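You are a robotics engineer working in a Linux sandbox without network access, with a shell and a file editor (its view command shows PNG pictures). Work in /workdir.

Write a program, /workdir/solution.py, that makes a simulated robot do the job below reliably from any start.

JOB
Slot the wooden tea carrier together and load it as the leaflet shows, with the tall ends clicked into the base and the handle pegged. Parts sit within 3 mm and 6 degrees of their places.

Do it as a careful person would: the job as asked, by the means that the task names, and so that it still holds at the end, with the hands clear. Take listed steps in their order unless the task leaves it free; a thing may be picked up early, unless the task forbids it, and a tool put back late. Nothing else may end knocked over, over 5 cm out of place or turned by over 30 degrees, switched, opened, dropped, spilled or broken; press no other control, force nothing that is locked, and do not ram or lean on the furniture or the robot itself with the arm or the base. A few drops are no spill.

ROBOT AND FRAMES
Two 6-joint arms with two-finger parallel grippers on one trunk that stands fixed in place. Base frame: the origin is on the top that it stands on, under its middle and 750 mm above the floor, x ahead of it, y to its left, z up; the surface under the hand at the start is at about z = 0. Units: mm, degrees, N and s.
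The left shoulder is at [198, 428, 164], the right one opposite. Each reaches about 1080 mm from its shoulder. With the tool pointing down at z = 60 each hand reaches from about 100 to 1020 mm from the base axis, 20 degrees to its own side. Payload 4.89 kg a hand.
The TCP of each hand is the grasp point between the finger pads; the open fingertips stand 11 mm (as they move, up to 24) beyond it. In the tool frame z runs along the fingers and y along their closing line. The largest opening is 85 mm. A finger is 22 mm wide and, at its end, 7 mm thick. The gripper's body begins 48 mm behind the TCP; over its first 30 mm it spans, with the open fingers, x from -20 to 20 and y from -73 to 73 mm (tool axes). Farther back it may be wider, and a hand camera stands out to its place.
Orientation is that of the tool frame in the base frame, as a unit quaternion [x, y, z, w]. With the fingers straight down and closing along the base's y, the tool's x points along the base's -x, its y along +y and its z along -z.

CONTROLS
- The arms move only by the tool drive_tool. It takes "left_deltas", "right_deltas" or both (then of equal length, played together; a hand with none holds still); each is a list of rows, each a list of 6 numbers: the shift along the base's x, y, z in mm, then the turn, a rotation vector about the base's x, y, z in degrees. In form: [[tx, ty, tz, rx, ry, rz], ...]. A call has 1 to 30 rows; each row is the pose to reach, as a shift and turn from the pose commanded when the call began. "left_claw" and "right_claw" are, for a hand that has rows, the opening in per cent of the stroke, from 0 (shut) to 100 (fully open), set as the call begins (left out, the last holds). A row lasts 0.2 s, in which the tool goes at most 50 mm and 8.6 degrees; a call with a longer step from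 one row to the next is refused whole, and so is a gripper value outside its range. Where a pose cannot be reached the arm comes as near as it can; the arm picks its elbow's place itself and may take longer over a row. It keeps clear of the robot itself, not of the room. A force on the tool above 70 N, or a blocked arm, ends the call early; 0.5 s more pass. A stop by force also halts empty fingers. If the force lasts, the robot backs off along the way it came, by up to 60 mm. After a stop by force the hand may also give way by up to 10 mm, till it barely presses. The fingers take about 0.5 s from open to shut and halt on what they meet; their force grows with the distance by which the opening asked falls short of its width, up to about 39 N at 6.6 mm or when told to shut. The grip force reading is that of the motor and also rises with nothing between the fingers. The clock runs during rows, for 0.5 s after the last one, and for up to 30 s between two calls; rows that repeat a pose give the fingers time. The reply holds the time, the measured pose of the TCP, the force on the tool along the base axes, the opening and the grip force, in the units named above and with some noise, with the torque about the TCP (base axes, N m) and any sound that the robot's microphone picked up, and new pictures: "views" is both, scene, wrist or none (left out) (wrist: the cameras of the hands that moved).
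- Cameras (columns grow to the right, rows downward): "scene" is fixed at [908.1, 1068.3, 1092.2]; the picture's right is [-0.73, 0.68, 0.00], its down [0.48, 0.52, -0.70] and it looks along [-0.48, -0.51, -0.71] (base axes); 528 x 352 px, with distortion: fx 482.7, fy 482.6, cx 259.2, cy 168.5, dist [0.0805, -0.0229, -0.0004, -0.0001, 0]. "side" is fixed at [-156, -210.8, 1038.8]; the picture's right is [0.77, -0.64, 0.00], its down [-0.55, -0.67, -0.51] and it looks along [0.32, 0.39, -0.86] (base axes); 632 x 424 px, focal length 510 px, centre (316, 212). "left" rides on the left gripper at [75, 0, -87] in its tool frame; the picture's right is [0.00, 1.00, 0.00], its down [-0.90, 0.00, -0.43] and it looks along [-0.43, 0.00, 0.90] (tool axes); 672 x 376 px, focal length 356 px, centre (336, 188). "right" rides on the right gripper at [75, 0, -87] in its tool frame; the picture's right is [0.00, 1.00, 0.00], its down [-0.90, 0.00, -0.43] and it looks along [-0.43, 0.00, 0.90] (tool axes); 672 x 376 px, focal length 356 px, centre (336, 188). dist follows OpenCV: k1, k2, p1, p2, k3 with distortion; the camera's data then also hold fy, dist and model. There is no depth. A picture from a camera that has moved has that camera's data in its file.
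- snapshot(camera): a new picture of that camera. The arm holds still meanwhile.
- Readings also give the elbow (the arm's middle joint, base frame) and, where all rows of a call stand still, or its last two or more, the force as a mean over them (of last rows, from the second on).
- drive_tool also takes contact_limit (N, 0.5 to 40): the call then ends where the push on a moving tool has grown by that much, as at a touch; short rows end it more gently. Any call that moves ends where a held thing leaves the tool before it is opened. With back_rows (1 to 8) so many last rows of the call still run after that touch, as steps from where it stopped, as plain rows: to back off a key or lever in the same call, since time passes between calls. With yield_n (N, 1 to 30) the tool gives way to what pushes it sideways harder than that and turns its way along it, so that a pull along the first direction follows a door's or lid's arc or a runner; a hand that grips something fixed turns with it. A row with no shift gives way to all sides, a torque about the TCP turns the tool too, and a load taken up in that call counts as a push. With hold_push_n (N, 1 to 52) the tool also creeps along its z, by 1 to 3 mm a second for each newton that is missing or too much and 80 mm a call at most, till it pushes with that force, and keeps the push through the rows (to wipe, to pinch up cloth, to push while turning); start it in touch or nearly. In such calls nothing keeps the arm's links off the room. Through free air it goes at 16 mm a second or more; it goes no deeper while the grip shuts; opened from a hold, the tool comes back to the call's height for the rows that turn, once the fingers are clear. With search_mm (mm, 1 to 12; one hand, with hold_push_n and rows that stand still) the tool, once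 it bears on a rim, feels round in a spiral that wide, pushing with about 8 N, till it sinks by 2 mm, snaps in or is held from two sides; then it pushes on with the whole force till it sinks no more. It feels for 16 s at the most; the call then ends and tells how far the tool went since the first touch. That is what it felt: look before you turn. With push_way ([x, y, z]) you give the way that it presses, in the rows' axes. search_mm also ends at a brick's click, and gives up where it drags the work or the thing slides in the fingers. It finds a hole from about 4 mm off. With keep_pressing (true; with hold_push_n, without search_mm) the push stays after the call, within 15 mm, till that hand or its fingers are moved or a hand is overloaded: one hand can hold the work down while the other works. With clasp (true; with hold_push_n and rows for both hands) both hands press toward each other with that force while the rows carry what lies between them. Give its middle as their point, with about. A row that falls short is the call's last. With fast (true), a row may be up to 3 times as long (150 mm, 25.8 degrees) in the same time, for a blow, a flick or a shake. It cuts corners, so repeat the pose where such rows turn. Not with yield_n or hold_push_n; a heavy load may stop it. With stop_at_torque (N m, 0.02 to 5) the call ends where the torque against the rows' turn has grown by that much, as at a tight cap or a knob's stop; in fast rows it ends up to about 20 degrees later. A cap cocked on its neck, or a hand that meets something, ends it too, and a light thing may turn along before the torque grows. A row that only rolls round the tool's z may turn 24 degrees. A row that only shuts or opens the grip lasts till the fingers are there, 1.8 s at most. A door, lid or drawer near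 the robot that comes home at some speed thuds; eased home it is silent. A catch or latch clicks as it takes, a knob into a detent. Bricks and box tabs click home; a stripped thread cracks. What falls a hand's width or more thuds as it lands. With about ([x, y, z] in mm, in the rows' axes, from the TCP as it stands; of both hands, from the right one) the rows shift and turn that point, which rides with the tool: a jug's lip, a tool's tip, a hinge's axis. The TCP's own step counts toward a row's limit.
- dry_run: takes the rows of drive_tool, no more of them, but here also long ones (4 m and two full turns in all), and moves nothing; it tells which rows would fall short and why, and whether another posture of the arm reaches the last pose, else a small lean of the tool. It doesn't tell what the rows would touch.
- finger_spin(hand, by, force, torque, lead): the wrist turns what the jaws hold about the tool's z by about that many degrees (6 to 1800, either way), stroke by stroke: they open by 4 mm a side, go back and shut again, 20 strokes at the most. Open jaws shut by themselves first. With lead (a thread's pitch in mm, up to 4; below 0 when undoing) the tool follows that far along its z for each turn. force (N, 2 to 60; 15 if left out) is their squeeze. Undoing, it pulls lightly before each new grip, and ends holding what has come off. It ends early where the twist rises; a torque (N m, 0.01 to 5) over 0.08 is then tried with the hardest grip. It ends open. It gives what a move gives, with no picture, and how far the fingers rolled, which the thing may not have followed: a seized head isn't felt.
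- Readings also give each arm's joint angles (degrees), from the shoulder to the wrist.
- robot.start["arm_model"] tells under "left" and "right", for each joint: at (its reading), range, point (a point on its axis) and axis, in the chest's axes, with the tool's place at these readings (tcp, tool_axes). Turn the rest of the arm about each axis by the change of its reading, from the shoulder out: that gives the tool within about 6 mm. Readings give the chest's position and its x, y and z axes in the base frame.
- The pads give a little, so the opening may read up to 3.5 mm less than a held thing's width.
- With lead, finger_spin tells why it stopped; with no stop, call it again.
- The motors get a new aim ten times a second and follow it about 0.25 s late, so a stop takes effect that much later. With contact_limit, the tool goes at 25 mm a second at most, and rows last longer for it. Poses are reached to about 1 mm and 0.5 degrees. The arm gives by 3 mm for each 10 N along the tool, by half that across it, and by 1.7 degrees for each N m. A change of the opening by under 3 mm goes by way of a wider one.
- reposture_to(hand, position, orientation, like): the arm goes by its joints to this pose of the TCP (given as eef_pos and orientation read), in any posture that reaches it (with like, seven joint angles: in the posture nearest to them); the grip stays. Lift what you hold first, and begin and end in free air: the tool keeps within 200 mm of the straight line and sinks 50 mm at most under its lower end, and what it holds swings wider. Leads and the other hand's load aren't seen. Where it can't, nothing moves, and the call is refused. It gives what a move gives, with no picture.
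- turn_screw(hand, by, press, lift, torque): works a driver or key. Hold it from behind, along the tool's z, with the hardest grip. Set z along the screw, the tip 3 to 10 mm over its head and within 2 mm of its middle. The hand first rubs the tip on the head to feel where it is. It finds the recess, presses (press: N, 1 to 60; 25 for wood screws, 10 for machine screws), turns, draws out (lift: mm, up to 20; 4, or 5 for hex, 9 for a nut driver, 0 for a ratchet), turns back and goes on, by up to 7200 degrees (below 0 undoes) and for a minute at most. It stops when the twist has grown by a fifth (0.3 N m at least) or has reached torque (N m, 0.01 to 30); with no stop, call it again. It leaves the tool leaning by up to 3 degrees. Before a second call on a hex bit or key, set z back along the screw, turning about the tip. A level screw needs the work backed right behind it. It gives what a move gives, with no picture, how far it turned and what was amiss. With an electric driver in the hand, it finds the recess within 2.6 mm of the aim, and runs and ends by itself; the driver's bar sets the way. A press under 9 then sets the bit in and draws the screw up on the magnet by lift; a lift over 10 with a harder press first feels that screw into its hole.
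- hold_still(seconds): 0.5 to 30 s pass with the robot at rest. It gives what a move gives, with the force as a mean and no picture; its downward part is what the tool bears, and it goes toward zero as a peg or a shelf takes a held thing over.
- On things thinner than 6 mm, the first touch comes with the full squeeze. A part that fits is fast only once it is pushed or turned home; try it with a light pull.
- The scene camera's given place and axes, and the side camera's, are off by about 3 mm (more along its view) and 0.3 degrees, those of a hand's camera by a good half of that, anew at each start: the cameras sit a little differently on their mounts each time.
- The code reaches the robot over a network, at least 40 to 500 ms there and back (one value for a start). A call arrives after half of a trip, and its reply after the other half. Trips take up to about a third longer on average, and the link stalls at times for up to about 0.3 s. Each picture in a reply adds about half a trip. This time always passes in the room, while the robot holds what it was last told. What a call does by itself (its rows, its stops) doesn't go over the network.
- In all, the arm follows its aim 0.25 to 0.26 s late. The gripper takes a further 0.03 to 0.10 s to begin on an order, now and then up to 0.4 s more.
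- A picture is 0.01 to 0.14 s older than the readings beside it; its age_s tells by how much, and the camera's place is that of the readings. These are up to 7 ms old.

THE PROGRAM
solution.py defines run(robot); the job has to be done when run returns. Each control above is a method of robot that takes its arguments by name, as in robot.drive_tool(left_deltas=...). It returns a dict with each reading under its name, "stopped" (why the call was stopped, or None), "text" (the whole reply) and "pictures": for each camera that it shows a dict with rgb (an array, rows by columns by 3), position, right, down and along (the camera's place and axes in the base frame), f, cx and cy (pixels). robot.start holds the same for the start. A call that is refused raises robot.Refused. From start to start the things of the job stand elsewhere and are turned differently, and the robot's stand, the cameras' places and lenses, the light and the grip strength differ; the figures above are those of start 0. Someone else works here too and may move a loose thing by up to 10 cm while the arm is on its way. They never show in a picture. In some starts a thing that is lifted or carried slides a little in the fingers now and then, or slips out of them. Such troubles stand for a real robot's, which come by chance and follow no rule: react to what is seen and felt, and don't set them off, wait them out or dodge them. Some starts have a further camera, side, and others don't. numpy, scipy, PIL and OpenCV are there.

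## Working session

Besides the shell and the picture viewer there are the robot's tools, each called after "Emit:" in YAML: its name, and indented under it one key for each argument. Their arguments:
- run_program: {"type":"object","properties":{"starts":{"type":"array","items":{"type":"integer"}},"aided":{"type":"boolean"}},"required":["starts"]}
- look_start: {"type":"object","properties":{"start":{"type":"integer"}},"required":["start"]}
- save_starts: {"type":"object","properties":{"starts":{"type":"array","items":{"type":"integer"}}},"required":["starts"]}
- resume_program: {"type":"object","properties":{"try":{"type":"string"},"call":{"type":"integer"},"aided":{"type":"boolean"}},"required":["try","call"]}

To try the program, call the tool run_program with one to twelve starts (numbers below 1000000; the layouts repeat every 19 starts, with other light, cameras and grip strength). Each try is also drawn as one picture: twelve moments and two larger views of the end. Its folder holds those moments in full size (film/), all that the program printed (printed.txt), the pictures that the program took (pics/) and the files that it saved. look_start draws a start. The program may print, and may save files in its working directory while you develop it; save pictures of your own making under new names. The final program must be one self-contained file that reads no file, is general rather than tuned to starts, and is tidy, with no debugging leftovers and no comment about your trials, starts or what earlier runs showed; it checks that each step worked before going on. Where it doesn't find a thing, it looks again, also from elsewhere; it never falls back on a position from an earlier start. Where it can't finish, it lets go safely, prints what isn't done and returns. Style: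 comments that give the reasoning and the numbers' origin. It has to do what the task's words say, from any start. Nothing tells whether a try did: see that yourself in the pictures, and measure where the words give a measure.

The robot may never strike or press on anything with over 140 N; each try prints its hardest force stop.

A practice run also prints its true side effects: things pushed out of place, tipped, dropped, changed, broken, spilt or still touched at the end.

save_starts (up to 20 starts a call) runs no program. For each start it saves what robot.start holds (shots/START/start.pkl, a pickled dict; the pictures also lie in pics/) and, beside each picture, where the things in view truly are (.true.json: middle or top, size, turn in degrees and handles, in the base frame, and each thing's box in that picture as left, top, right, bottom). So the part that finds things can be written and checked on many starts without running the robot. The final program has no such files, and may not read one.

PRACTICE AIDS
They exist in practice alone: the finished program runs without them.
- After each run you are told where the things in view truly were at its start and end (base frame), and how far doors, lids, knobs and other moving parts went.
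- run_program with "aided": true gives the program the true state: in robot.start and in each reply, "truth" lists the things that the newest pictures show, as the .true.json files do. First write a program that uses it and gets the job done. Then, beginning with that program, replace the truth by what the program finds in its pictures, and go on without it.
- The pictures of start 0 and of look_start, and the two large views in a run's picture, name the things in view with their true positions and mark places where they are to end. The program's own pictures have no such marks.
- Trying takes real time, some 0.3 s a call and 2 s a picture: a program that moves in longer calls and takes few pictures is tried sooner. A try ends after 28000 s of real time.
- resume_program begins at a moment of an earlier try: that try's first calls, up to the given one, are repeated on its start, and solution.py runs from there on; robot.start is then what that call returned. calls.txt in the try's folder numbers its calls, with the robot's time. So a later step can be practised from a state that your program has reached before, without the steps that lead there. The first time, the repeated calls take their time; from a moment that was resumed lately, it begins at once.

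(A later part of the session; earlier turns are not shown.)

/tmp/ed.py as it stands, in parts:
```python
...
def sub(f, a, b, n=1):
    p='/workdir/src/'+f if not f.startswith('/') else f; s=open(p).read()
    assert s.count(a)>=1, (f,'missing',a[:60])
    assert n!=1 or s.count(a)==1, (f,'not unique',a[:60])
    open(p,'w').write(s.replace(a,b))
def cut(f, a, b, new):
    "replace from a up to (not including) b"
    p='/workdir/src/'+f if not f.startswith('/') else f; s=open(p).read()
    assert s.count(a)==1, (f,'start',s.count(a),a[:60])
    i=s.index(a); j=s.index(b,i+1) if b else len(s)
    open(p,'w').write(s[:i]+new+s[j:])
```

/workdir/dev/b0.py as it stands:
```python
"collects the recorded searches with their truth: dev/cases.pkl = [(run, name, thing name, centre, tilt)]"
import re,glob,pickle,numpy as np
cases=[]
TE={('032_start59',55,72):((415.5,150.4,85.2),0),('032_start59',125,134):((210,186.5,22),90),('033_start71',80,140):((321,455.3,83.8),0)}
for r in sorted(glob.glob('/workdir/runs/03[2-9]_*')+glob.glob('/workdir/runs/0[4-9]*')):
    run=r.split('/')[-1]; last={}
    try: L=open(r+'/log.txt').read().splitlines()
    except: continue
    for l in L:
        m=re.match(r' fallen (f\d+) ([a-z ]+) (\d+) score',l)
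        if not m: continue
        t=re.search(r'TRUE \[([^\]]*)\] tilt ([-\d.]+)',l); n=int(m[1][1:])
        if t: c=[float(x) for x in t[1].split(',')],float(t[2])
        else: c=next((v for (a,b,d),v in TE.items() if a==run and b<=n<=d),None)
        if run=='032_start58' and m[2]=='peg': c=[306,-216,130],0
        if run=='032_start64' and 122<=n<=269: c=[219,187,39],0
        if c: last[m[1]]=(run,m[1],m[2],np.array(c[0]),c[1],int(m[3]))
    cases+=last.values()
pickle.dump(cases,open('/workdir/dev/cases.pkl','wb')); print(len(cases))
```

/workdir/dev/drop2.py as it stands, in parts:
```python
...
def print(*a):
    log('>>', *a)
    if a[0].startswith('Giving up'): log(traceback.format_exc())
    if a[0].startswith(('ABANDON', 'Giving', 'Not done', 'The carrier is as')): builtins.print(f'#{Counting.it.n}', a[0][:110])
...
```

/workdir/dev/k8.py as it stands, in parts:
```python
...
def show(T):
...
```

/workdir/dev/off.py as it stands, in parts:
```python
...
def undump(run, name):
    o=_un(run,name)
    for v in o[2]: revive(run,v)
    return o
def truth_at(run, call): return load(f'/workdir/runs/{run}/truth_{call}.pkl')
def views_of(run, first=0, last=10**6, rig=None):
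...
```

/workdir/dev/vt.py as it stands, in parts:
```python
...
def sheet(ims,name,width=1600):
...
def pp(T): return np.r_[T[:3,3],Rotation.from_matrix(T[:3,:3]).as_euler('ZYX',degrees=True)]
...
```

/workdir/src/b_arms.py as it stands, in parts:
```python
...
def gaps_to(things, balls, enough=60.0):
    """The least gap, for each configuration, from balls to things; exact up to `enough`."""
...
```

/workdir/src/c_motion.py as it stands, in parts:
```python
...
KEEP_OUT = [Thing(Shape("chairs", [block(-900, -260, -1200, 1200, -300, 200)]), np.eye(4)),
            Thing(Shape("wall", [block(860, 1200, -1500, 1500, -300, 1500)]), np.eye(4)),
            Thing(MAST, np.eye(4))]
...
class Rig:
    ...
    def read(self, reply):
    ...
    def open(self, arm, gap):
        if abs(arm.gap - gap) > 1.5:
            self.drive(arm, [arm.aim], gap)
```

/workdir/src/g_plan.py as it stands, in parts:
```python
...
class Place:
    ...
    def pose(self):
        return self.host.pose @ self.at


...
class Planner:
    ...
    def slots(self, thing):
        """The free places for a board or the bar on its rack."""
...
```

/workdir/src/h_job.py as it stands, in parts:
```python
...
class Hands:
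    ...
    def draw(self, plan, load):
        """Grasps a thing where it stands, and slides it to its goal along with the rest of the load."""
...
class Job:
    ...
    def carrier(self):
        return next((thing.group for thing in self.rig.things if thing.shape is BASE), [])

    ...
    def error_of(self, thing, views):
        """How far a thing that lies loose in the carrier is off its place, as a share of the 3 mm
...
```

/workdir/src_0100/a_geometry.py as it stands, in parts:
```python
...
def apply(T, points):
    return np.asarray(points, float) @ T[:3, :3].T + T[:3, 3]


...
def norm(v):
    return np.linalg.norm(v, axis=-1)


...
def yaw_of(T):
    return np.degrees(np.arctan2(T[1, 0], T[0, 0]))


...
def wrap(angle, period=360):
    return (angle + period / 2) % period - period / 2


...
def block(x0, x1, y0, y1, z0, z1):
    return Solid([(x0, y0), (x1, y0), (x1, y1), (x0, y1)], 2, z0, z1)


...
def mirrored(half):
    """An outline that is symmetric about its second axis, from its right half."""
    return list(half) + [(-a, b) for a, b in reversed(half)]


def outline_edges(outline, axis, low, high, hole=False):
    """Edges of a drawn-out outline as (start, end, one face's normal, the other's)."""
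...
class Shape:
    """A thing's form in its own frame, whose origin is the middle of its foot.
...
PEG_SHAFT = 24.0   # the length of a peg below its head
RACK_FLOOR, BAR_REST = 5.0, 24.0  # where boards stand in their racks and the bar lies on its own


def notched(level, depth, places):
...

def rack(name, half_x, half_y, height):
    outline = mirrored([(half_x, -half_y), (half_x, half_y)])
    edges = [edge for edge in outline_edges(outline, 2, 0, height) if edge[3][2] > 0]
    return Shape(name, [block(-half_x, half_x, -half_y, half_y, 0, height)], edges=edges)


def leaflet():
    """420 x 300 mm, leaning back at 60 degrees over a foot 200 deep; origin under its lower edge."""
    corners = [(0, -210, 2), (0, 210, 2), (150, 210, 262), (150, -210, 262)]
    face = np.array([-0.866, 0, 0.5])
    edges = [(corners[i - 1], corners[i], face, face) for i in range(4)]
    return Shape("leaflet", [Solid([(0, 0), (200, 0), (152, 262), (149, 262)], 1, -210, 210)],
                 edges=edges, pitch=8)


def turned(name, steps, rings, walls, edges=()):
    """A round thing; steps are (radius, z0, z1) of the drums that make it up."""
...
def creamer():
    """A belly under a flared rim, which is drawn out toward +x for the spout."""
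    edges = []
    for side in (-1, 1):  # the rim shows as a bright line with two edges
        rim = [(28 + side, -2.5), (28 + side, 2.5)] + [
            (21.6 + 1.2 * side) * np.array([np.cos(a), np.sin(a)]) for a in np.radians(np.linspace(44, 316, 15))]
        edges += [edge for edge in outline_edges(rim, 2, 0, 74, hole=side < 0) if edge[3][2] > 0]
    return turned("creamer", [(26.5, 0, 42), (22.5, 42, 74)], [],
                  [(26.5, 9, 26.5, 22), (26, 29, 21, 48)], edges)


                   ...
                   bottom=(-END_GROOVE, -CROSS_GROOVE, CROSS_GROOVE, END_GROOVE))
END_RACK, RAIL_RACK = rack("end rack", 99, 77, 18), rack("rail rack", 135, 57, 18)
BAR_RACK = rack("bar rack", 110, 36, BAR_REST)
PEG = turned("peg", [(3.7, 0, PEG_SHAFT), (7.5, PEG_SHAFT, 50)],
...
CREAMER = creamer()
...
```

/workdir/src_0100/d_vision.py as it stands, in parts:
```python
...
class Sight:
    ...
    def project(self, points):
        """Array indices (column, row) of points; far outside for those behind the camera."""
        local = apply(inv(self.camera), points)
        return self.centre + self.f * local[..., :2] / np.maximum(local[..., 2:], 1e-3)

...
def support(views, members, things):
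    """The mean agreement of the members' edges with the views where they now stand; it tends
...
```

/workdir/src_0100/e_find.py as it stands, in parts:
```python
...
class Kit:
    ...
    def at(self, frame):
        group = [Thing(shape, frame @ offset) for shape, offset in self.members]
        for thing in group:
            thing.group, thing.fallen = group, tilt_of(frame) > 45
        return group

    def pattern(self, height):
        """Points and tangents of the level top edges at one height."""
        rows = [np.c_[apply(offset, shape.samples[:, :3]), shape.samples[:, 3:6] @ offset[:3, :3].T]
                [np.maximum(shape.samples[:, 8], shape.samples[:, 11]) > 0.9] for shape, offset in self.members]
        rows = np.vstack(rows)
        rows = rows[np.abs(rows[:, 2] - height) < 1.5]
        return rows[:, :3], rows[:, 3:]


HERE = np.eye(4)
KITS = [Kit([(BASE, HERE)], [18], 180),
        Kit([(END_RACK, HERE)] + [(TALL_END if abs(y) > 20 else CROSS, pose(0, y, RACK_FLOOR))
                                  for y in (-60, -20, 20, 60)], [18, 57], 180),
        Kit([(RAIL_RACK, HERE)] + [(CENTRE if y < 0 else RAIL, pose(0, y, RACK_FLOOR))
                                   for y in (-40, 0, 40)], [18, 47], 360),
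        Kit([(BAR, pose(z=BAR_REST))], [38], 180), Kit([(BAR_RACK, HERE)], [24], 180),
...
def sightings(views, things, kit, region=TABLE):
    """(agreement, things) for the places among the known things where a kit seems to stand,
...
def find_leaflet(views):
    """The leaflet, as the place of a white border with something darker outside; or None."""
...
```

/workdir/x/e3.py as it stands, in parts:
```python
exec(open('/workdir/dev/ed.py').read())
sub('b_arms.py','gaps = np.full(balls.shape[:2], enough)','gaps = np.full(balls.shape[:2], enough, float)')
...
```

View /workdir/v/a.png

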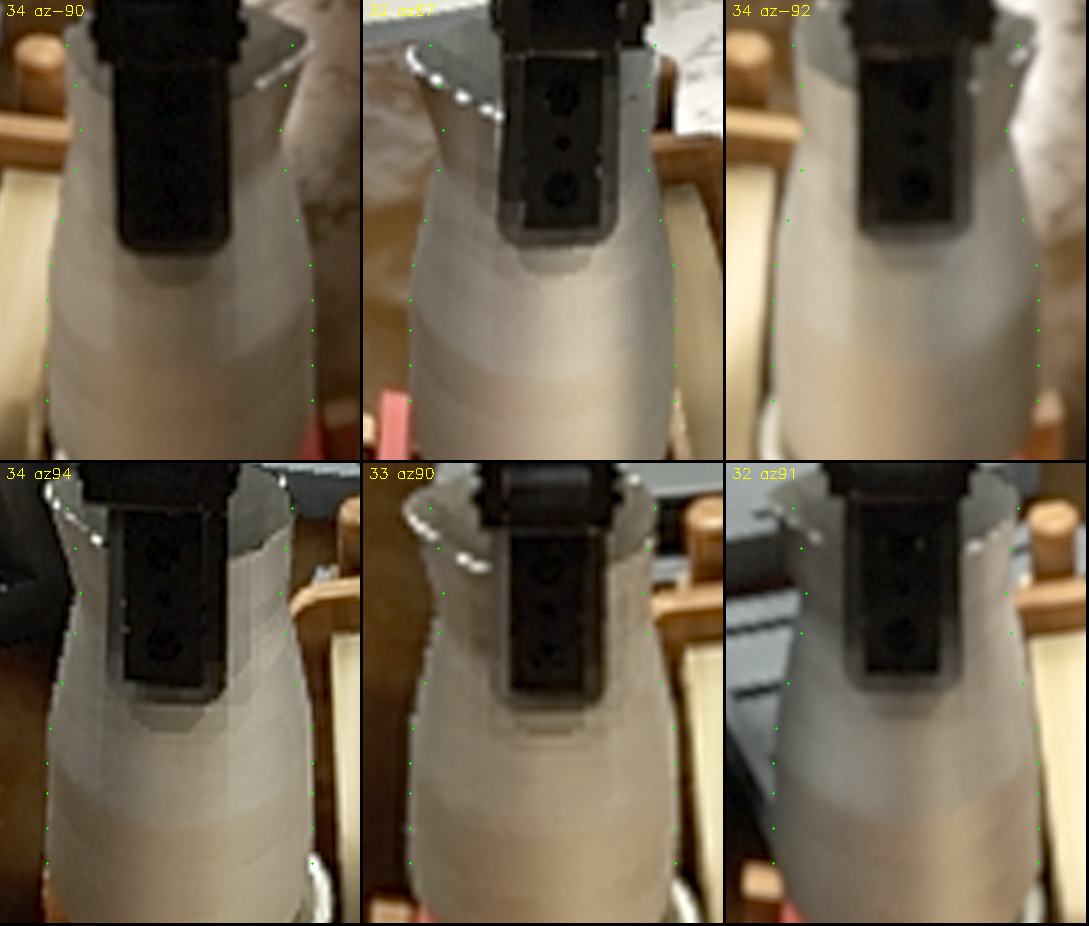

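```bash
cd /workdir; cat dev/s1.py | head -30; echo ....; cat dev/s2.py | head -30; sed -n 40,60p dev/vt.py; python3 dev/b0.py; grep -h " fallen .* creamer" runs/03[2-4]*/log.txt | wc -l; grep -l " fallen .* creamer" runs/03[2-4]*/log.txt
```

```text
import pickle, time
def run(robot):
    rig = Rig(robot); eyes = Eyes(rig)
    for arm in rig.arms:
        rig.line(arm, moved(arm.tool, (420 - arm.tool[2, 3]) * Z))
    rig.things = [Thing(Shape("unknown", [block(400, 800, -700, 900, 0, 280)]), np.eye(4))]
    spots = np.array([(x, y, 30.) for x in range(-90, 671, 40) for y in range(-590, 811, 40)])
    wanted = np.ones(len(spots)); out = []; views = []
    for k in range(9):
        t = time.time()
        v = eyes.next_survey_view(spots, wanted, views, True); views.append(v)
        if hasattr(robot, 'rig'): print(k, v.arm.name, v.camera[:3, 3].round(), v.camera[:3, 2].round(2), 'unseen %.2f once %.2f' % ((wanted > .6).mean(), (wanted > .2).mean()), round(time.time() - t, 1))
        out.append(dict(rgb=v.rgb, arm=v.arm.name, tools=[a.tool for a in rig.arms], q=[a.q for a in rig.arms]))
    if not hasattr(robot, 'rig'): pickle.dump(out, open('survey.pkl', 'wb'))
....

def run(robot):
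    robot = Counting(robot); rig = Rig(robot); eyes = Eyes(rig); t = time.time()
    cl = eyes.closer_look
    def closer(group):
        r = cl(group); print('closer', group[0].name, group[0].middle.round(), r); return r
    eyes.closer_look = closer
    eyes.survey()
    for a in rig.arms: print(a.name, untwist(a.eye), round(a.level, 2))
    for t_ in rig.things: print(t_.name, t_.middle.round(1), round(yaw_of(t_.pose), 1))
    print(time.time() - t); save_state(rig)
    rb=FakeRobot(n); rig=Rig(rb); views=[]
    for a in rig.arms: a.tool=moved(a.tool,(420-a.tool[2,3])*Z); a.q=a.solve(a.tool)[0]
    for f in sorted(glob.glob(d+'/pics/*.png')):
        if '/000_' in f: continue
        arm=[a for a in rig.arms if a.name in f.split('/')[-1]][0]
        p=dict(rb.start['pictures'][arm.name]); p.update(pic_of(f))
        arm.tool=camera_pose(p)@inv(arm.lens); arm.q=arm.solve(arm.tool)[0]
        views.append(View(arm,rig.other(arm),p))
    return rig,views
def layout(n):
    "the things of a layout, from the survey's finds"
    KN={k.shape.name:k for k in KITS}; things=[]
    for name,T in load(f'/workdir/shots/{n}/found.pkl'):
        if name=='creamer': T=[t for t in kit_from_truth(truth_of(n)) if t.shape is CREAMER][0].pose
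        things+=[Thing(LEAFLET,T)] if name=='leaflet' else KN[name].at(T)
    return things
239
32
runs/034_start81/log.txt
runs/034_start82/log.txt
runs/034_start85/log.txt
```

```bash
cd /workdir; cat > dev/b5.py <<'EOF'
"b5.py [patch.py]: survey scores of racks and creamer, and the creamer's error in the carrier and in the hand"
exec(open('/workdir/dev/off.py').read())
import multiprocessing as mp
cv2.setNumThreads(1)
for a in sys.argv[1:]:
    if a.endswith('.py'): exec(open(a).read())
def surv(n):
    run=f'036_start{n}'; rig,views=views_of(run,last=60); views=[views[k] for k in sorted(views)][:7]
    things=KEEP_OUT+[find_leaflet(views)]; out=[]
    for kit in KITS[:3]+KITS[5:7]+KITS[8:9]:
        s=sightings(views,things,kit)
        if kit.shape in (END_RACK,RAIL_RACK,CREAMER): out+=[s[0][0], max([c for c,g in s if norm(g[0].middle-s[0][1][0].middle)>20 or (kit.period==360 and g is not s[0][1] and abs(wrap(yaw_of(g[0].pose)-yaw_of(s[0][1][0].pose)))>90)],default=0)]
        for c,g in s[:kit.number]: things+=g
    return out
def err(f):
    run,name=f.split('/')[-2],f.split('/')[-1][:-4]; job,thing,views=undump(run,name)
    ts=[t for v in views for t in (truth_at(run,v.call) if os.path.exists(f'/workdir/runs/{run}/truth_{v.call}.pkl') else [])]
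    c=[t for t in ts if 'creamer' in t['name']]; b=[t for t in ts if t['name']=='grooved base']
    if not c or not b: return None
    e=job.error_of(thing,views); base=job.carrier[0]
    d=(apply(thing.pose,(0,0,37))-base.middle)-(np.array(c[-1]['centre'])-b[-1]['centre'])
    return [*(thing.pose[:3,:3].T@d)[:2],wrap(yaw_of(thing.pose)-yaw_of(base.pose)-90-(c[-1]['yaw']-b[-1]['yaw']),180),support(views,[thing],job.rig.things),e is None]
with mp.Pool(2) as p:
    if 'err' not in sys.argv:
        S=np.array(p.map(surv,range(89,101),1)); print('best   end, rail, creamer min/mean',S[:,::2].min(0),S[:,::2].mean(0),'second max',S[:,1::2].max(0),'least lead',(S[:,::2]-S[:,1::2]).min(0))
    E=np.array([e for e in p.map(err,sorted(glob.glob('/workdir/runs/03[34]*/c*_cre.pkl')),1) if e])
    print(len(E),'mean',E.mean(0),'sd',E.std(0),'max',np.abs(E).max(0),'min sup',E[:,3].min())
EOF
time python3 dev/b5.py
```

```text
best   end, rail, creamer min/mean [0.38 0.57 0.37] [0.48 0.67 0.53] second max [0.31 0.57 0.34] least lead [0.14 0.15 0.16]
67 mean [-0.38  0.12  0.65  0.44  0.34] sd [1.03 0.76 2.84 0.14 0.47] max [ 5.96  2.5  15.    0.64  1.  ] min sup 0.13500469274688184
real	1m7.389s
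user	2m8.145s
sys	0m1.164s
```

```bash
cd /workdir; cat > /tmp/e1.py <<'EOF'
exec(open('/workdir/dev/ed.py').read())
cut('a_geometry.py', "def rack(name", "def leaflet", '''def rack(name, half_x, half_y, height, slots=(), half_slot=0):
    """A block with 10 mm slots along x; only the edges of its top show."""
    edges = outline_edges(mirrored([(half_x, -half_y), (half_x, half_y)]), 2, 0, height)
    for y in slots:
        edges += outline_edges(mirrored([(half_slot, y - 5), (half_slot, y + 5)]), 2, 0, height, hole=True)
    return Shape(name, [block(-half_x, half_x, -half_y, half_y, 0, height)],
                 edges=[edge for edge in edges if edge[3][2] > 0])


''')
sub('a_geometry.py', '''END_RACK, RAIL_RACK = rack("end rack", 99, 77, 18), rack("rail rack", 135, 57, 18)
''', '''END_RACK = rack("end rack", 99, 77, 18, END_SLOTS, 92.5)
RAIL_RACK = rack("rail rack", 135, 57, 18, RAIL_SLOTS, 130.5)
''')
sub('a_geometry.py', '''the bar lies on its own
''', '''the bar lies on its own
END_SLOTS, RAIL_SLOTS = (-60, -20, 20, 60), (-40, 0, 40)
''')
sub('e_find.py', "for y in (-60, -20, 20, 60)]", "for y in END_SLOTS]")
sub('e_find.py', "for y in (-40, 0, 40)]", "for y in RAIL_SLOTS]")
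sub('a_geometry.py', '''    return turned("creamer", [(26.5, 0, 42), (22.5, 42, 74)], [],
                  [(26.5, 9, 26.5, 22), (26, 29, 21, 48)], edges)''', '''    return turned("creamer", [(26.5, 0, 42), (22.5, 42, 74)], [(26.2, 0.5, 1, -1)],
                  [(26.5, 3, 26.5, 25), (26, 31, 21, 53)], edges)''')
EOF
python3 /tmp/e1.py; time python3 dev/b5.py
```

```text
multiprocessing.pool.RemoteTraceback: 
"""
Traceback (most recent call last):
  File "/workdir/dev/b5.py", line 12, in surv
    if kit.shape in (END_RACK,RAIL_RACK,CREAMER): out+=[s[0][0], max([c for c,g in s if norm(g[0].middle-s[0][1][0].middle)>20 or (kit.period==360 and g is not s[0][1] and abs(wrap(yaw_of(g[0].pose)-yaw_of(s[0][1][0].pose)))>90)],default=0)]
                                                        ~^^^
IndexError: list index out of range
"""

The above exception was the direct cause of the following exception:

Traceback (most recent call last):
  File "/workdir/dev/b5.py", line 25, in <module>
    S=np.array(p.map(surv,range(89,101),1)); print('best   end, rail, creamer min/mean',S[:,::2].min(0),S[:,::2].mean(0),'second max',S[:,1::2].max(0),'least lead',(S[:,::2]-S[:,1::2]).min(0))
               ~~~~~^^^^^^^^^^^^^^^^^^^^^^
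IndexError: list index out of range

real	0m52.610s
user	1m40.936s
sys	0m0.922s
```

```bash
cd /workdir; sed -i 's/        if kit.shape in (END_RACK,RAIL_RACK,CREAMER): out+=\[s\[0\]\[0\], max/        if kit.shape in (END_RACK,RAIL_RACK,CREAMER): out+=[0,0] if not s else [s[0][0], max/; s/range(89,101),1)); print/range(89,101),1)); "all" in sys.argv and print(S); print/' dev/b5.py; python3 dev/b5.py all
```

```text
[[0.57 0.26 0.72 0.55 0.55 0.07]
 [0.51 0.25 0.75 0.45 0.61 0.25]
 [0.52 0.21 0.59 0.36 0.42 0.17]
 [0.54 0.25 0.76 0.47 0.61 0.13]
 [0.43 0.2  0.56 0.   0.51 0.22]
 [0.5  0.2  0.73 0.41 0.59 0.19]
 [0.26 0.21 0.   0.   0.46 0.27]
 [0.48 0.29 0.59 0.33 0.48 0.19]
 [0.39 0.28 0.69 0.38 0.47 0.18]
 [0.41 0.21 0.66 0.27 0.55 0.28]
 [0.48 0.28 0.64 0.37 0.42 0.21]
 [0.43 0.25 0.66 0.   0.53 0.23]]
best   end, rail, creamer min/mean [0.26 0.   0.42] [0.46 0.61 0.52] second max [0.29 0.55 0.28] least lead [0.05 0.   0.18]
67 mean [-0.35  0.07  0.49  0.43  0.31] sd [0.98 0.73 2.87 0.13 0.46] max [ 5.96  2.5  15.    0.62  1.  ] min sup 0.15011939815446443
```

```bash
cd /workdir; cat > /tmp/e1.py <<'EOF'
exec(open('/workdir/dev/ed.py').read())
cut('e_find.py', "    def pattern(self, height):", "HERE = np.eye(4)", '''    def pattern(self, height):
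        """Points and tangents of the level top edges at one height, but for those of filled slots."""
        group, rows = self.at(HERE), []
        for thing in group:
            s = thing.shape.samples
            points = apply(thing.pose, s[:, :3])
            free = gaps_to([other for other in group if other is not thing], np.insert(points, 3, 0, 1)[:, None]) > 3
            top = (np.maximum(s[:, 8], s[:, 11]) > 0.9) & (np.abs(points[:, 2] - height) < 1.5)
            rows.append(np.c_[points, s[:, 3:6] @ thing.pose[:3, :3].T][free & top])
        return np.hsplit(np.vstack(rows), 2)


''')
EOF
python3 /tmp/e1.py; python3 dev/b5.py all
```

```text
[[0.57 0.31 0.72 0.55 0.55 0.07]
 [0.51 0.23 0.75 0.   0.61 0.25]
 [0.52 0.17 0.59 0.4  0.42 0.17]
 [0.54 0.16 0.76 0.   0.61 0.13]
 [0.43 0.29 0.56 0.33 0.51 0.22]
 [0.5  0.21 0.73 0.   0.59 0.19]
 [0.49 0.26 0.64 0.   0.46 0.27]
 [0.48 0.25 0.59 0.33 0.48 0.19]
 [0.39 0.22 0.69 0.   0.47 0.18]
 [0.41 0.21 0.66 0.   0.55 0.28]
 [0.48 0.28 0.64 0.   0.42 0.21]
 [0.43 0.24 0.66 0.31 0.53 0.23]]
best   end, rail, creamer min/mean [0.39 0.56 0.42] [0.48 0.67 0.52] second max [0.31 0.55 0.28] least lead [0.14 0.17 0.18]
67 mean [-0.35  0.07  0.49  0.43  0.31] sd [0.98 0.73 2.87 0.13 0.46] max [ 5.96  2.5  15.    0.62  1.  ] min sup 0.15011939815446443
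```

```bash
cd /workdir; cat > /tmp/r.py <<'EOF'
exec(open('/workdir/dev/off.py').read())
ims=[]
fs=sorted(glob.glob('/workdir/runs/03[34]*/c*_cre.pkl'))
for f in fs[::5][:14]:
    run,name=f.split('/')[-2],f.split('/')[-1][:-4]; job,thing,views=undump(run,name); e=job.error_of(thing,views)
    for v in views[-2:][::-1][:1+(len(ims)%3==0)]:
        im=draw(v,[thing],job.rig.things,s=4,crop=6,gain=1.3)
        if im.shape[0]>500: continue
        cv2.putText(im,f'{support([v],[thing],job.rig.things):.2f}',(5,15),0,.5,(0,255,255)); ims.append(im)
sheet(ims,'a',1500)
EOF
python3 /tmp/r.py
```

```text
(no output)
```

View /workdir/v/a.png

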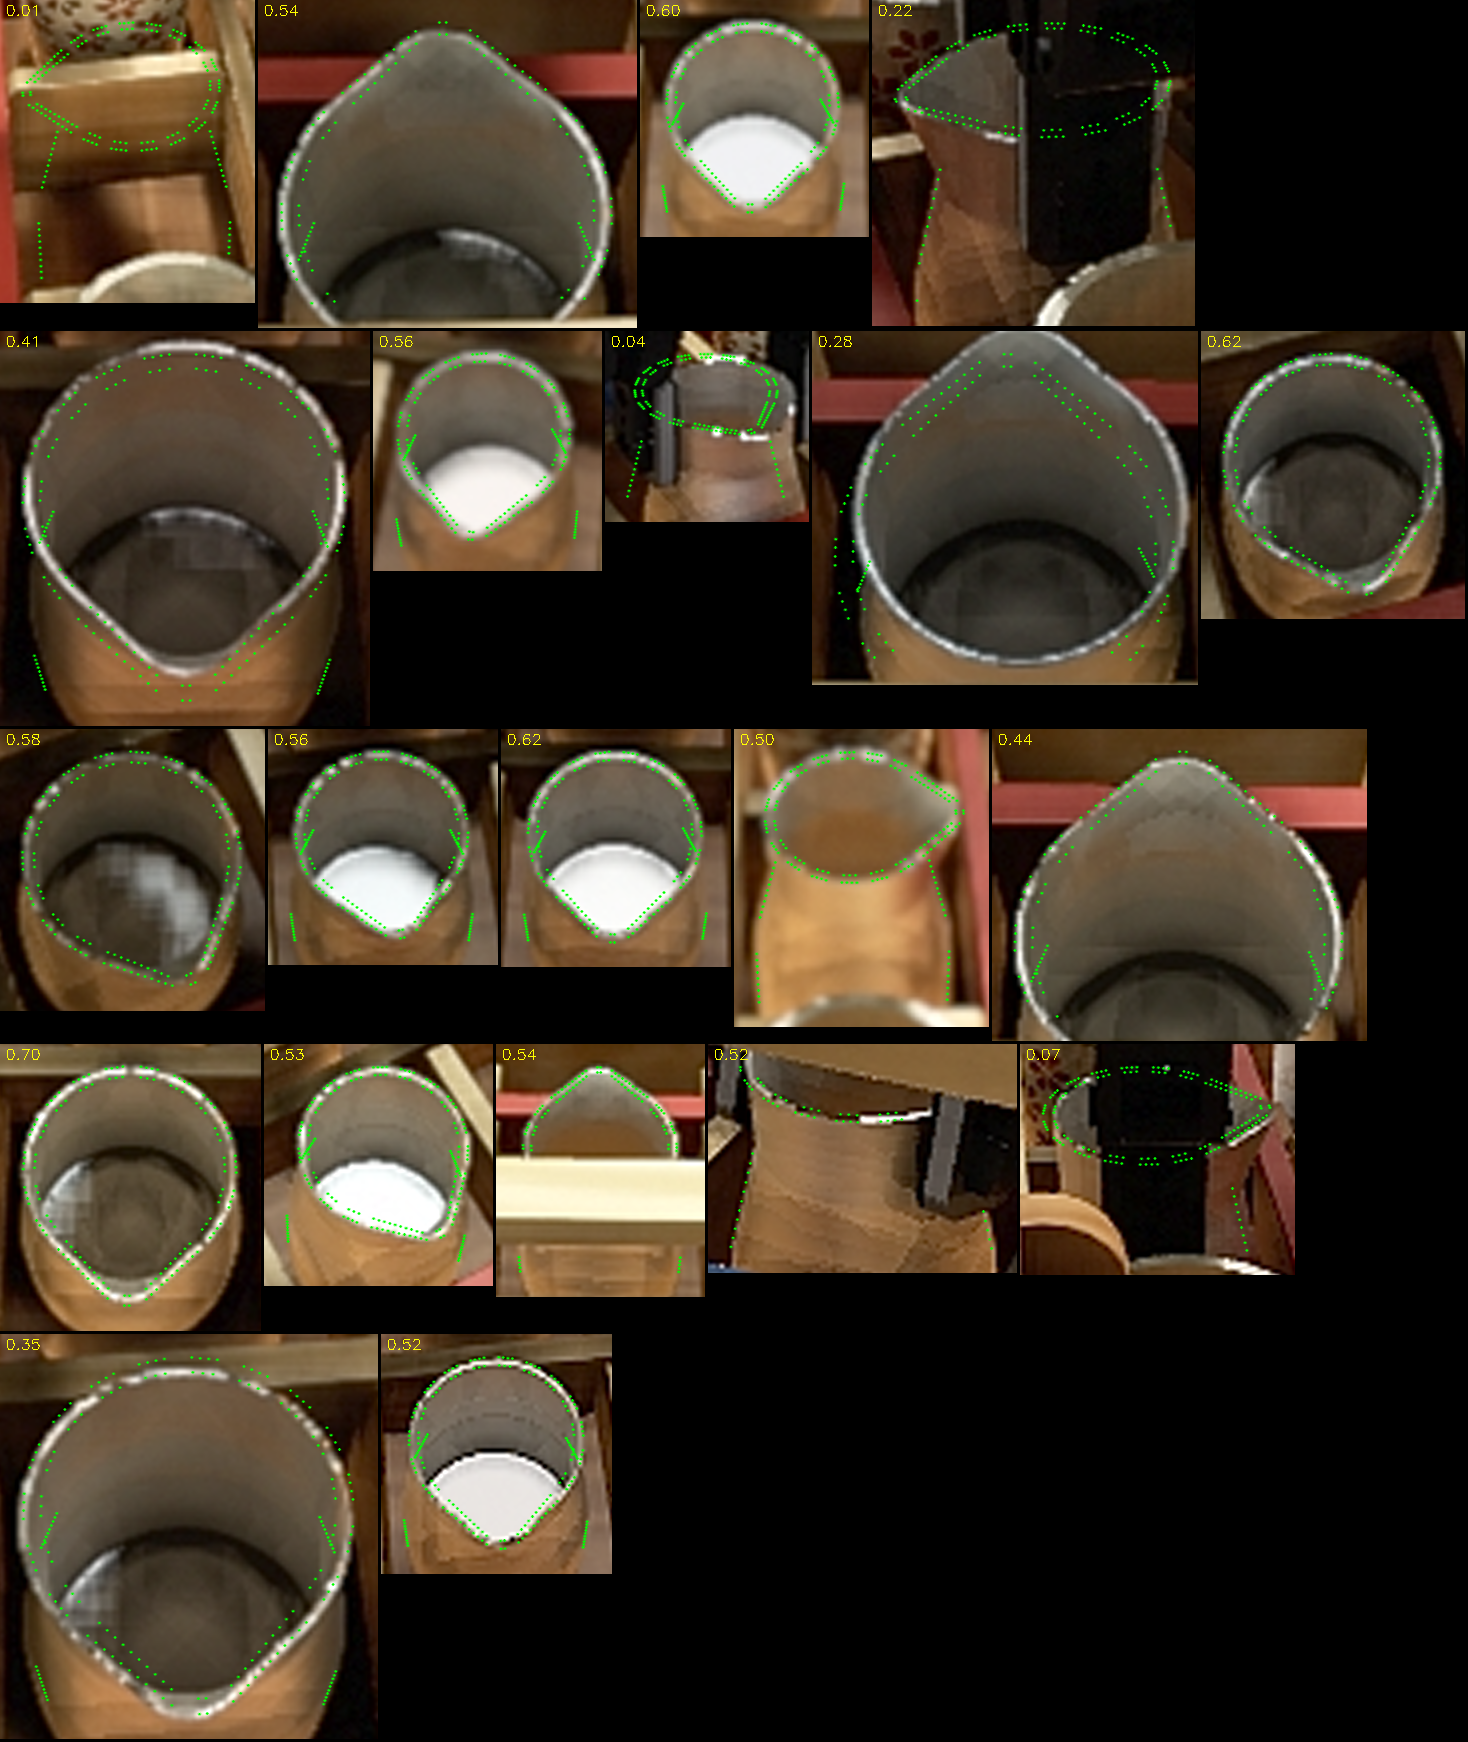

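```bash
cd /workdir; cat > /tmp/r.py <<'EOF'
exec(open('/workdir/dev/off.py').read())
ims=[]
fs=sorted(glob.glob('/workdir/runs/03[34]*/c*_cre.pkl'))
for f in fs[::5][:14]:
    run,name=f.split('/')[-2],f.split('/')[-1][:-4]; job,thing,views=undump(run,name); e=job.error_of(thing,views)
    for v in views[-2:]:
        s=support([v],[thing],job.rig.things)
        if s<0.25:
            print(run,name,v.call,v.file.split('/')[-1],v.arm.name,len(views),round(s,2),pp(v.hands[1].pose),thing.middle)
            im=cv2.resize(v.rgb[:,:,::-1],None,fx=1,fy=1)
            for h in v.hands:
                for so in h.shape.solids:
                    cv2.polylines(im,[cv2.convexHull(v.project(apply(h.pose,so.corners)).astype(np.int32))],True,(0,255,255))
            ims.append(np.ascontiguousarray(im[::-1,::-1]))
sheet(ims[:4],'a',1500)
EOF
python3 /tmp/r.py
```

```text
033_start65 c646_cre 646 689_left.png left 2 0.01 [137.13 234.83 186.69 -68.88  -0.47 179.56] [136.47 235.38  55.69]
033_start70 c725_cre 725 770_right.png right 2 0.22 [ 239.97   51.9   186.55 -102.09    0.16 -179.88] [239.55  50.26  55.87]
033_start72 c692_cre 692 735_left.png left 2 0.04 [ 249.96  204.19  185.68    0.71    0.03 -179.99] [257.82 201.31  55.89]
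034_start83 c902_cre 899 947_right.png right 3 0.05 [ 258.16  186.27  187.44  179.01   -0.14 -179.59] [258.64 188.    54.86]
034_start88 c843_cre 843 897_left.png left 2 0.07 [ 307.11  209.78  187.77 -178.26    0.08 -179.72] [306.62 210.52  55.27]
```

```bash
cd /workdir; ls; wc -l src/*.py; diff <(cat src/*.py) <(cat src_0100/*.py) | head -300
```

```text
__pycache__
blob.sh
build.sh
dev
fallback_0100.py
k1_a.txt
kf
pics
runs
shots
solution.py
src
src_0100
src_1600
src_1700
src_1800
src_1930
src_2115
src_2230
start0
v
x
   428 src/a_geometry.py
   209 src/b_arms.py
   367 src/c_motion.py
   284 src/d_vision.py
   404 src/e_find.py
   264 src/f_eyes.py
   422 src/g_plan.py
   691 src/h_job.py
  3069 total
274d273
< END_SLOTS, RAIL_SLOTS = (-60, -20, 20, 60), (-40, 0, 40)
337,343c336,339
< def rack(name, half_x, half_y, height, slots=(), half_slot=0):
<     """A block with 10 mm slots along x; only the edges of its top show."""
<     edges = outline_edges(mirrored([(half_x, -half_y), (half_x, half_y)]), 2, 0, height)
<     for y in slots:
<         edges += outline_edges(mirrored([(half_slot, y - 5), (half_slot, y + 5)]), 2, 0, height, hole=True)
<     return Shape(name, [block(-half_x, half_x, -half_y, half_y, 0, height)],
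<                  edges=[edge for edge in edges if edge[3][2] > 0])
---
> def rack(name, half_x, half_y, height):
>     outline = mirrored([(half_x, -half_y), (half_x, half_y)])
>     edges = [edge for edge in outline_edges(outline, 2, 0, height) if edge[3][2] > 0]
>     return Shape(name, [block(-half_x, half_x, -half_y, half_y, 0, height)], edges=edges)
375,376c371,372
<     return turned("creamer", [(26.5, 0, 42), (22.5, 42, 74)], [(26.2, 0.5, 1, -1)],
<                   [(26.5, 3, 26.5, 25), (26, 31, 21, 53)], edges)
---
>     return turned("creamer", [(26.5, 0, 42), (22.5, 42, 74)], [],
>                   [(26.5, 9, 26.5, 22), (26, 29, 21, 48)], edges)
384,385c380
< END_RACK = rack("end rack", 99, 77, 18, END_SLOTS, 92.5)
< RAIL_RACK = rack("rail rack", 135, 57, 18, RAIL_SLOTS, 130.5)
---
> END_RACK, RAIL_RACK = rack("end rack", 99, 77, 18), rack("rail rack", 135, 57, 18)
503,504c498
<         # wrist, where small tool moves need large joint moves. Folded beyond 158 degrees, the
<         # arm brings its wrist too near its shoulder for the robot's guard.
---
>         # wrist, where small tool moves need large joint moves.
506c500
<         self.limits[2], self.limits[4] = (18, 157), (25, 155)
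---
>         self.limits[2, 0], self.limits[4] = 18, (25, 155)
687,688c681
<     `gripped` may touch the fingers, and `bearing` may touch the load. The margins are those to
<     things and to the robot itself.
---
>     `gripped` may touch the fingers, and `bearing` may touch the load.
691c684
<     def __init__(self, poses, gap, load=None, gripped=(), bearing=(), margin=2.0, guard=ROBOT_MARGIN):
---
>     def __init__(self, poses, gap, load=None, gripped=(), bearing=(), margin=2.0):
693c686
<         self.gripped, self.bearing, self.margin, self.guard = gripped, bearing, margin, guard
---
>         self.gripped, self.bearing, self.margin = gripped, bearing, margin
703a697
>         self.robot_margin, self.leeway = ROBOT_MARGIN, 0.0  # eased only where nothing else will do
756,757c750,751
<                 gaps_between(hand, trunk) - run.guard,
<                 gaps_between(np.concatenate([fore, wrist], 1), column) - run.guard,
---
>                 gaps_between(hand, trunk) - self.robot_margin,
>                 gaps_between(np.concatenate([fore, wrist], 1), column) - self.robot_margin,
759c753
<                 gaps_between(np.concatenate([links, hand], 1), partner) - run.guard,
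---
>                 gaps_between(np.concatenate([links, hand], 1), partner) - self.robot_margin,
773c767
<         return -4.0 if arm.held else 0.0
---
>         return -4.0 if arm.held else -self.leeway
868c862
<             return (gaps_between(body, partner).min() > runs[0].guard + 2
---
>             return (gaps_between(body, partner).min() > self.robot_margin + 2
900c894
<         runs = runs or [Run([target], arm.gap, arm.load)]
---
>         runs = [*runs, Run([target], arm.gap, arm.load)]
1394,1402c1388,1393
<         """Points and tangents of the level top edges at one height, but for those of filled slots."""
<         group, rows = self.at(HERE), []
<         for thing in group:
<             s = thing.shape.samples
<             points = apply(thing.pose, s[:, :3])
<             free = gaps_to([other for other in group if other is not thing], np.insert(points, 3, 0, 1)[:, None]) > 3
<             top = (np.maximum(s[:, 8], s[:, 11]) > 0.9) & (np.abs(points[:, 2] - height) < 1.5)
<             rows.append(np.c_[points, s[:, 3:6] @ thing.pose[:3, :3].T][free & top])
<         return np.hsplit(np.vstack(rows), 2)
---
>         """Points and tangents of the level top edges at one height."""
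>         rows = [np.c_[apply(offset, shape.samples[:, :3]), shape.samples[:, 3:6] @ offset[:3, :3].T]
>                 [np.maximum(shape.samples[:, 8], shape.samples[:, 11]) > 0.9] for shape, offset in self.members]
>         rows = np.vstack(rows)
>         rows = rows[np.abs(rows[:, 2] - height) < 1.5]
>         return rows[:, :3], rows[:, 3:]
1408c1399
<                                   for y in END_SLOTS], [18, 57], 180),
---
>                                   for y in (-60, -20, 20, 60)], [18, 57], 180),
1410c1401
<                                    for y in RAIL_SLOTS], [18, 47], 360),
---
>                                    for y in (-40, 0, 40)], [18, 47], 360),
1966,1969d1956
< # Margins to things and to the robot for picking up. Next to a column, the robot's own guard has the
< # last word. To what has fallen the fingers may brush past other things, for they go by feel.
< ROOMY, NEAR_ROBOT, BRUSHING = (1.5, ROBOT_MARGIN), (1.5, 18.0), (-1.5, 18.0)
< 
2149,2150c2136
<     """Who takes a thing how, and to which place. The turns are from same_looking, and the margins
<     are for taking it."""
---
>     """Who takes a thing how, and to which place. The turns are from same_looking."""
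2152c2138
<     def __init__(self, arm, thing, grip, turn_in=HERE, place=None, turn_out=HERE, margins=ROOMY):
---
>     def __init__(self, arm, thing, grip, turn_in=HERE, place=None, turn_out=HERE):
2156d2141
<         self.margins = margins
2194,2197c2179,2182
<         load, (margin, guard) = (thing.shape, inv(grip.tool)), self.margins
<         return [Run([lifted(entry, grip.come), entry, tool], grip.come, None,
<                     [thing] if grip.inside or not thing.fallen else [], (), margin, guard),
<                 Run([tool, out, lifted(out, grip.width, load)], grip.width, load, [thing], under, margin - 0.5, guard)]
---
>         load = thing.shape, inv(grip.tool)
>         return [Run([lifted(entry, grip.come), entry, tool], grip.come,
>                     gripped=[thing] if grip.inside or not thing.fallen else [], margin=1.5),
>                 Run([tool, out, lifted(out, grip.width, load)], grip.width, load, [thing], under, margin=1)]
2212c2197
<         self.rig, self.shunned, self.margins = rig, [], ROOMY
---
>         self.rig, self.shunned = rig, []
2259c2244
<                 free[free] = gaps_to(others, Arm.carried_balls(grasps[free], grip.come)[0], 2) > self.margins[0] - 1
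---
>                 free[free] = gaps_to(others, Arm.carried_balls(grasps[free], grip.come)[0], 1) > -rig.leeway
2261c2246
<                 cost, plan = self.cheapest([Plan(arm, thing, grip, turn, margins=self.margins) for turn in turns[free]],
---
>                 cost, plan = self.cheapest([Plan(arm, thing, grip, turn) for turn in turns[free]],
2829c2814
<         shape = self.to_do()[0]
---
>         rig, shape = self.rig, self.to_do()[0]
2835,2842c2820,2831
<         tiers = [(ROOMY, FAIR), (NEAR_ROBOT, FAIR), (NEAR_ROBOT, np.inf)] + [(BRUSHING, np.inf)] * bool(fallen)
<         for self.planner.margins, bound in tiers:
<             plan = next(filter(None, self.planner.ways_up(things, places, bound)), None)
<             if plan:
<                 self.plan, self.puts = plan, 0
<                 self.hands.take(plan)
<                 return
<         self.planner.margins = ROOMY
---
>         # Next to a column, the robot's own guard has the last word on how near a hand may go. To
>         # what has fallen the fingers may brush past other things, for they go by feel.
>         tiers = [(ROBOT_MARGIN, 0, FAIR), (18, 0, FAIR), (18, 0, np.inf)] + [(21, 3, np.inf)] * bool(fallen)
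>         try:
>             for rig.robot_margin, rig.leeway, bound in tiers:
>                 plan = next(filter(None, self.planner.ways_up(things, places, bound)), None)
>                 if plan:
>                     self.plan, self.puts = plan, 0
>                     self.hands.take(plan)
>                     return
>         finally:
>             rig.robot_margin, rig.leeway = ROBOT_MARGIN, 0
```

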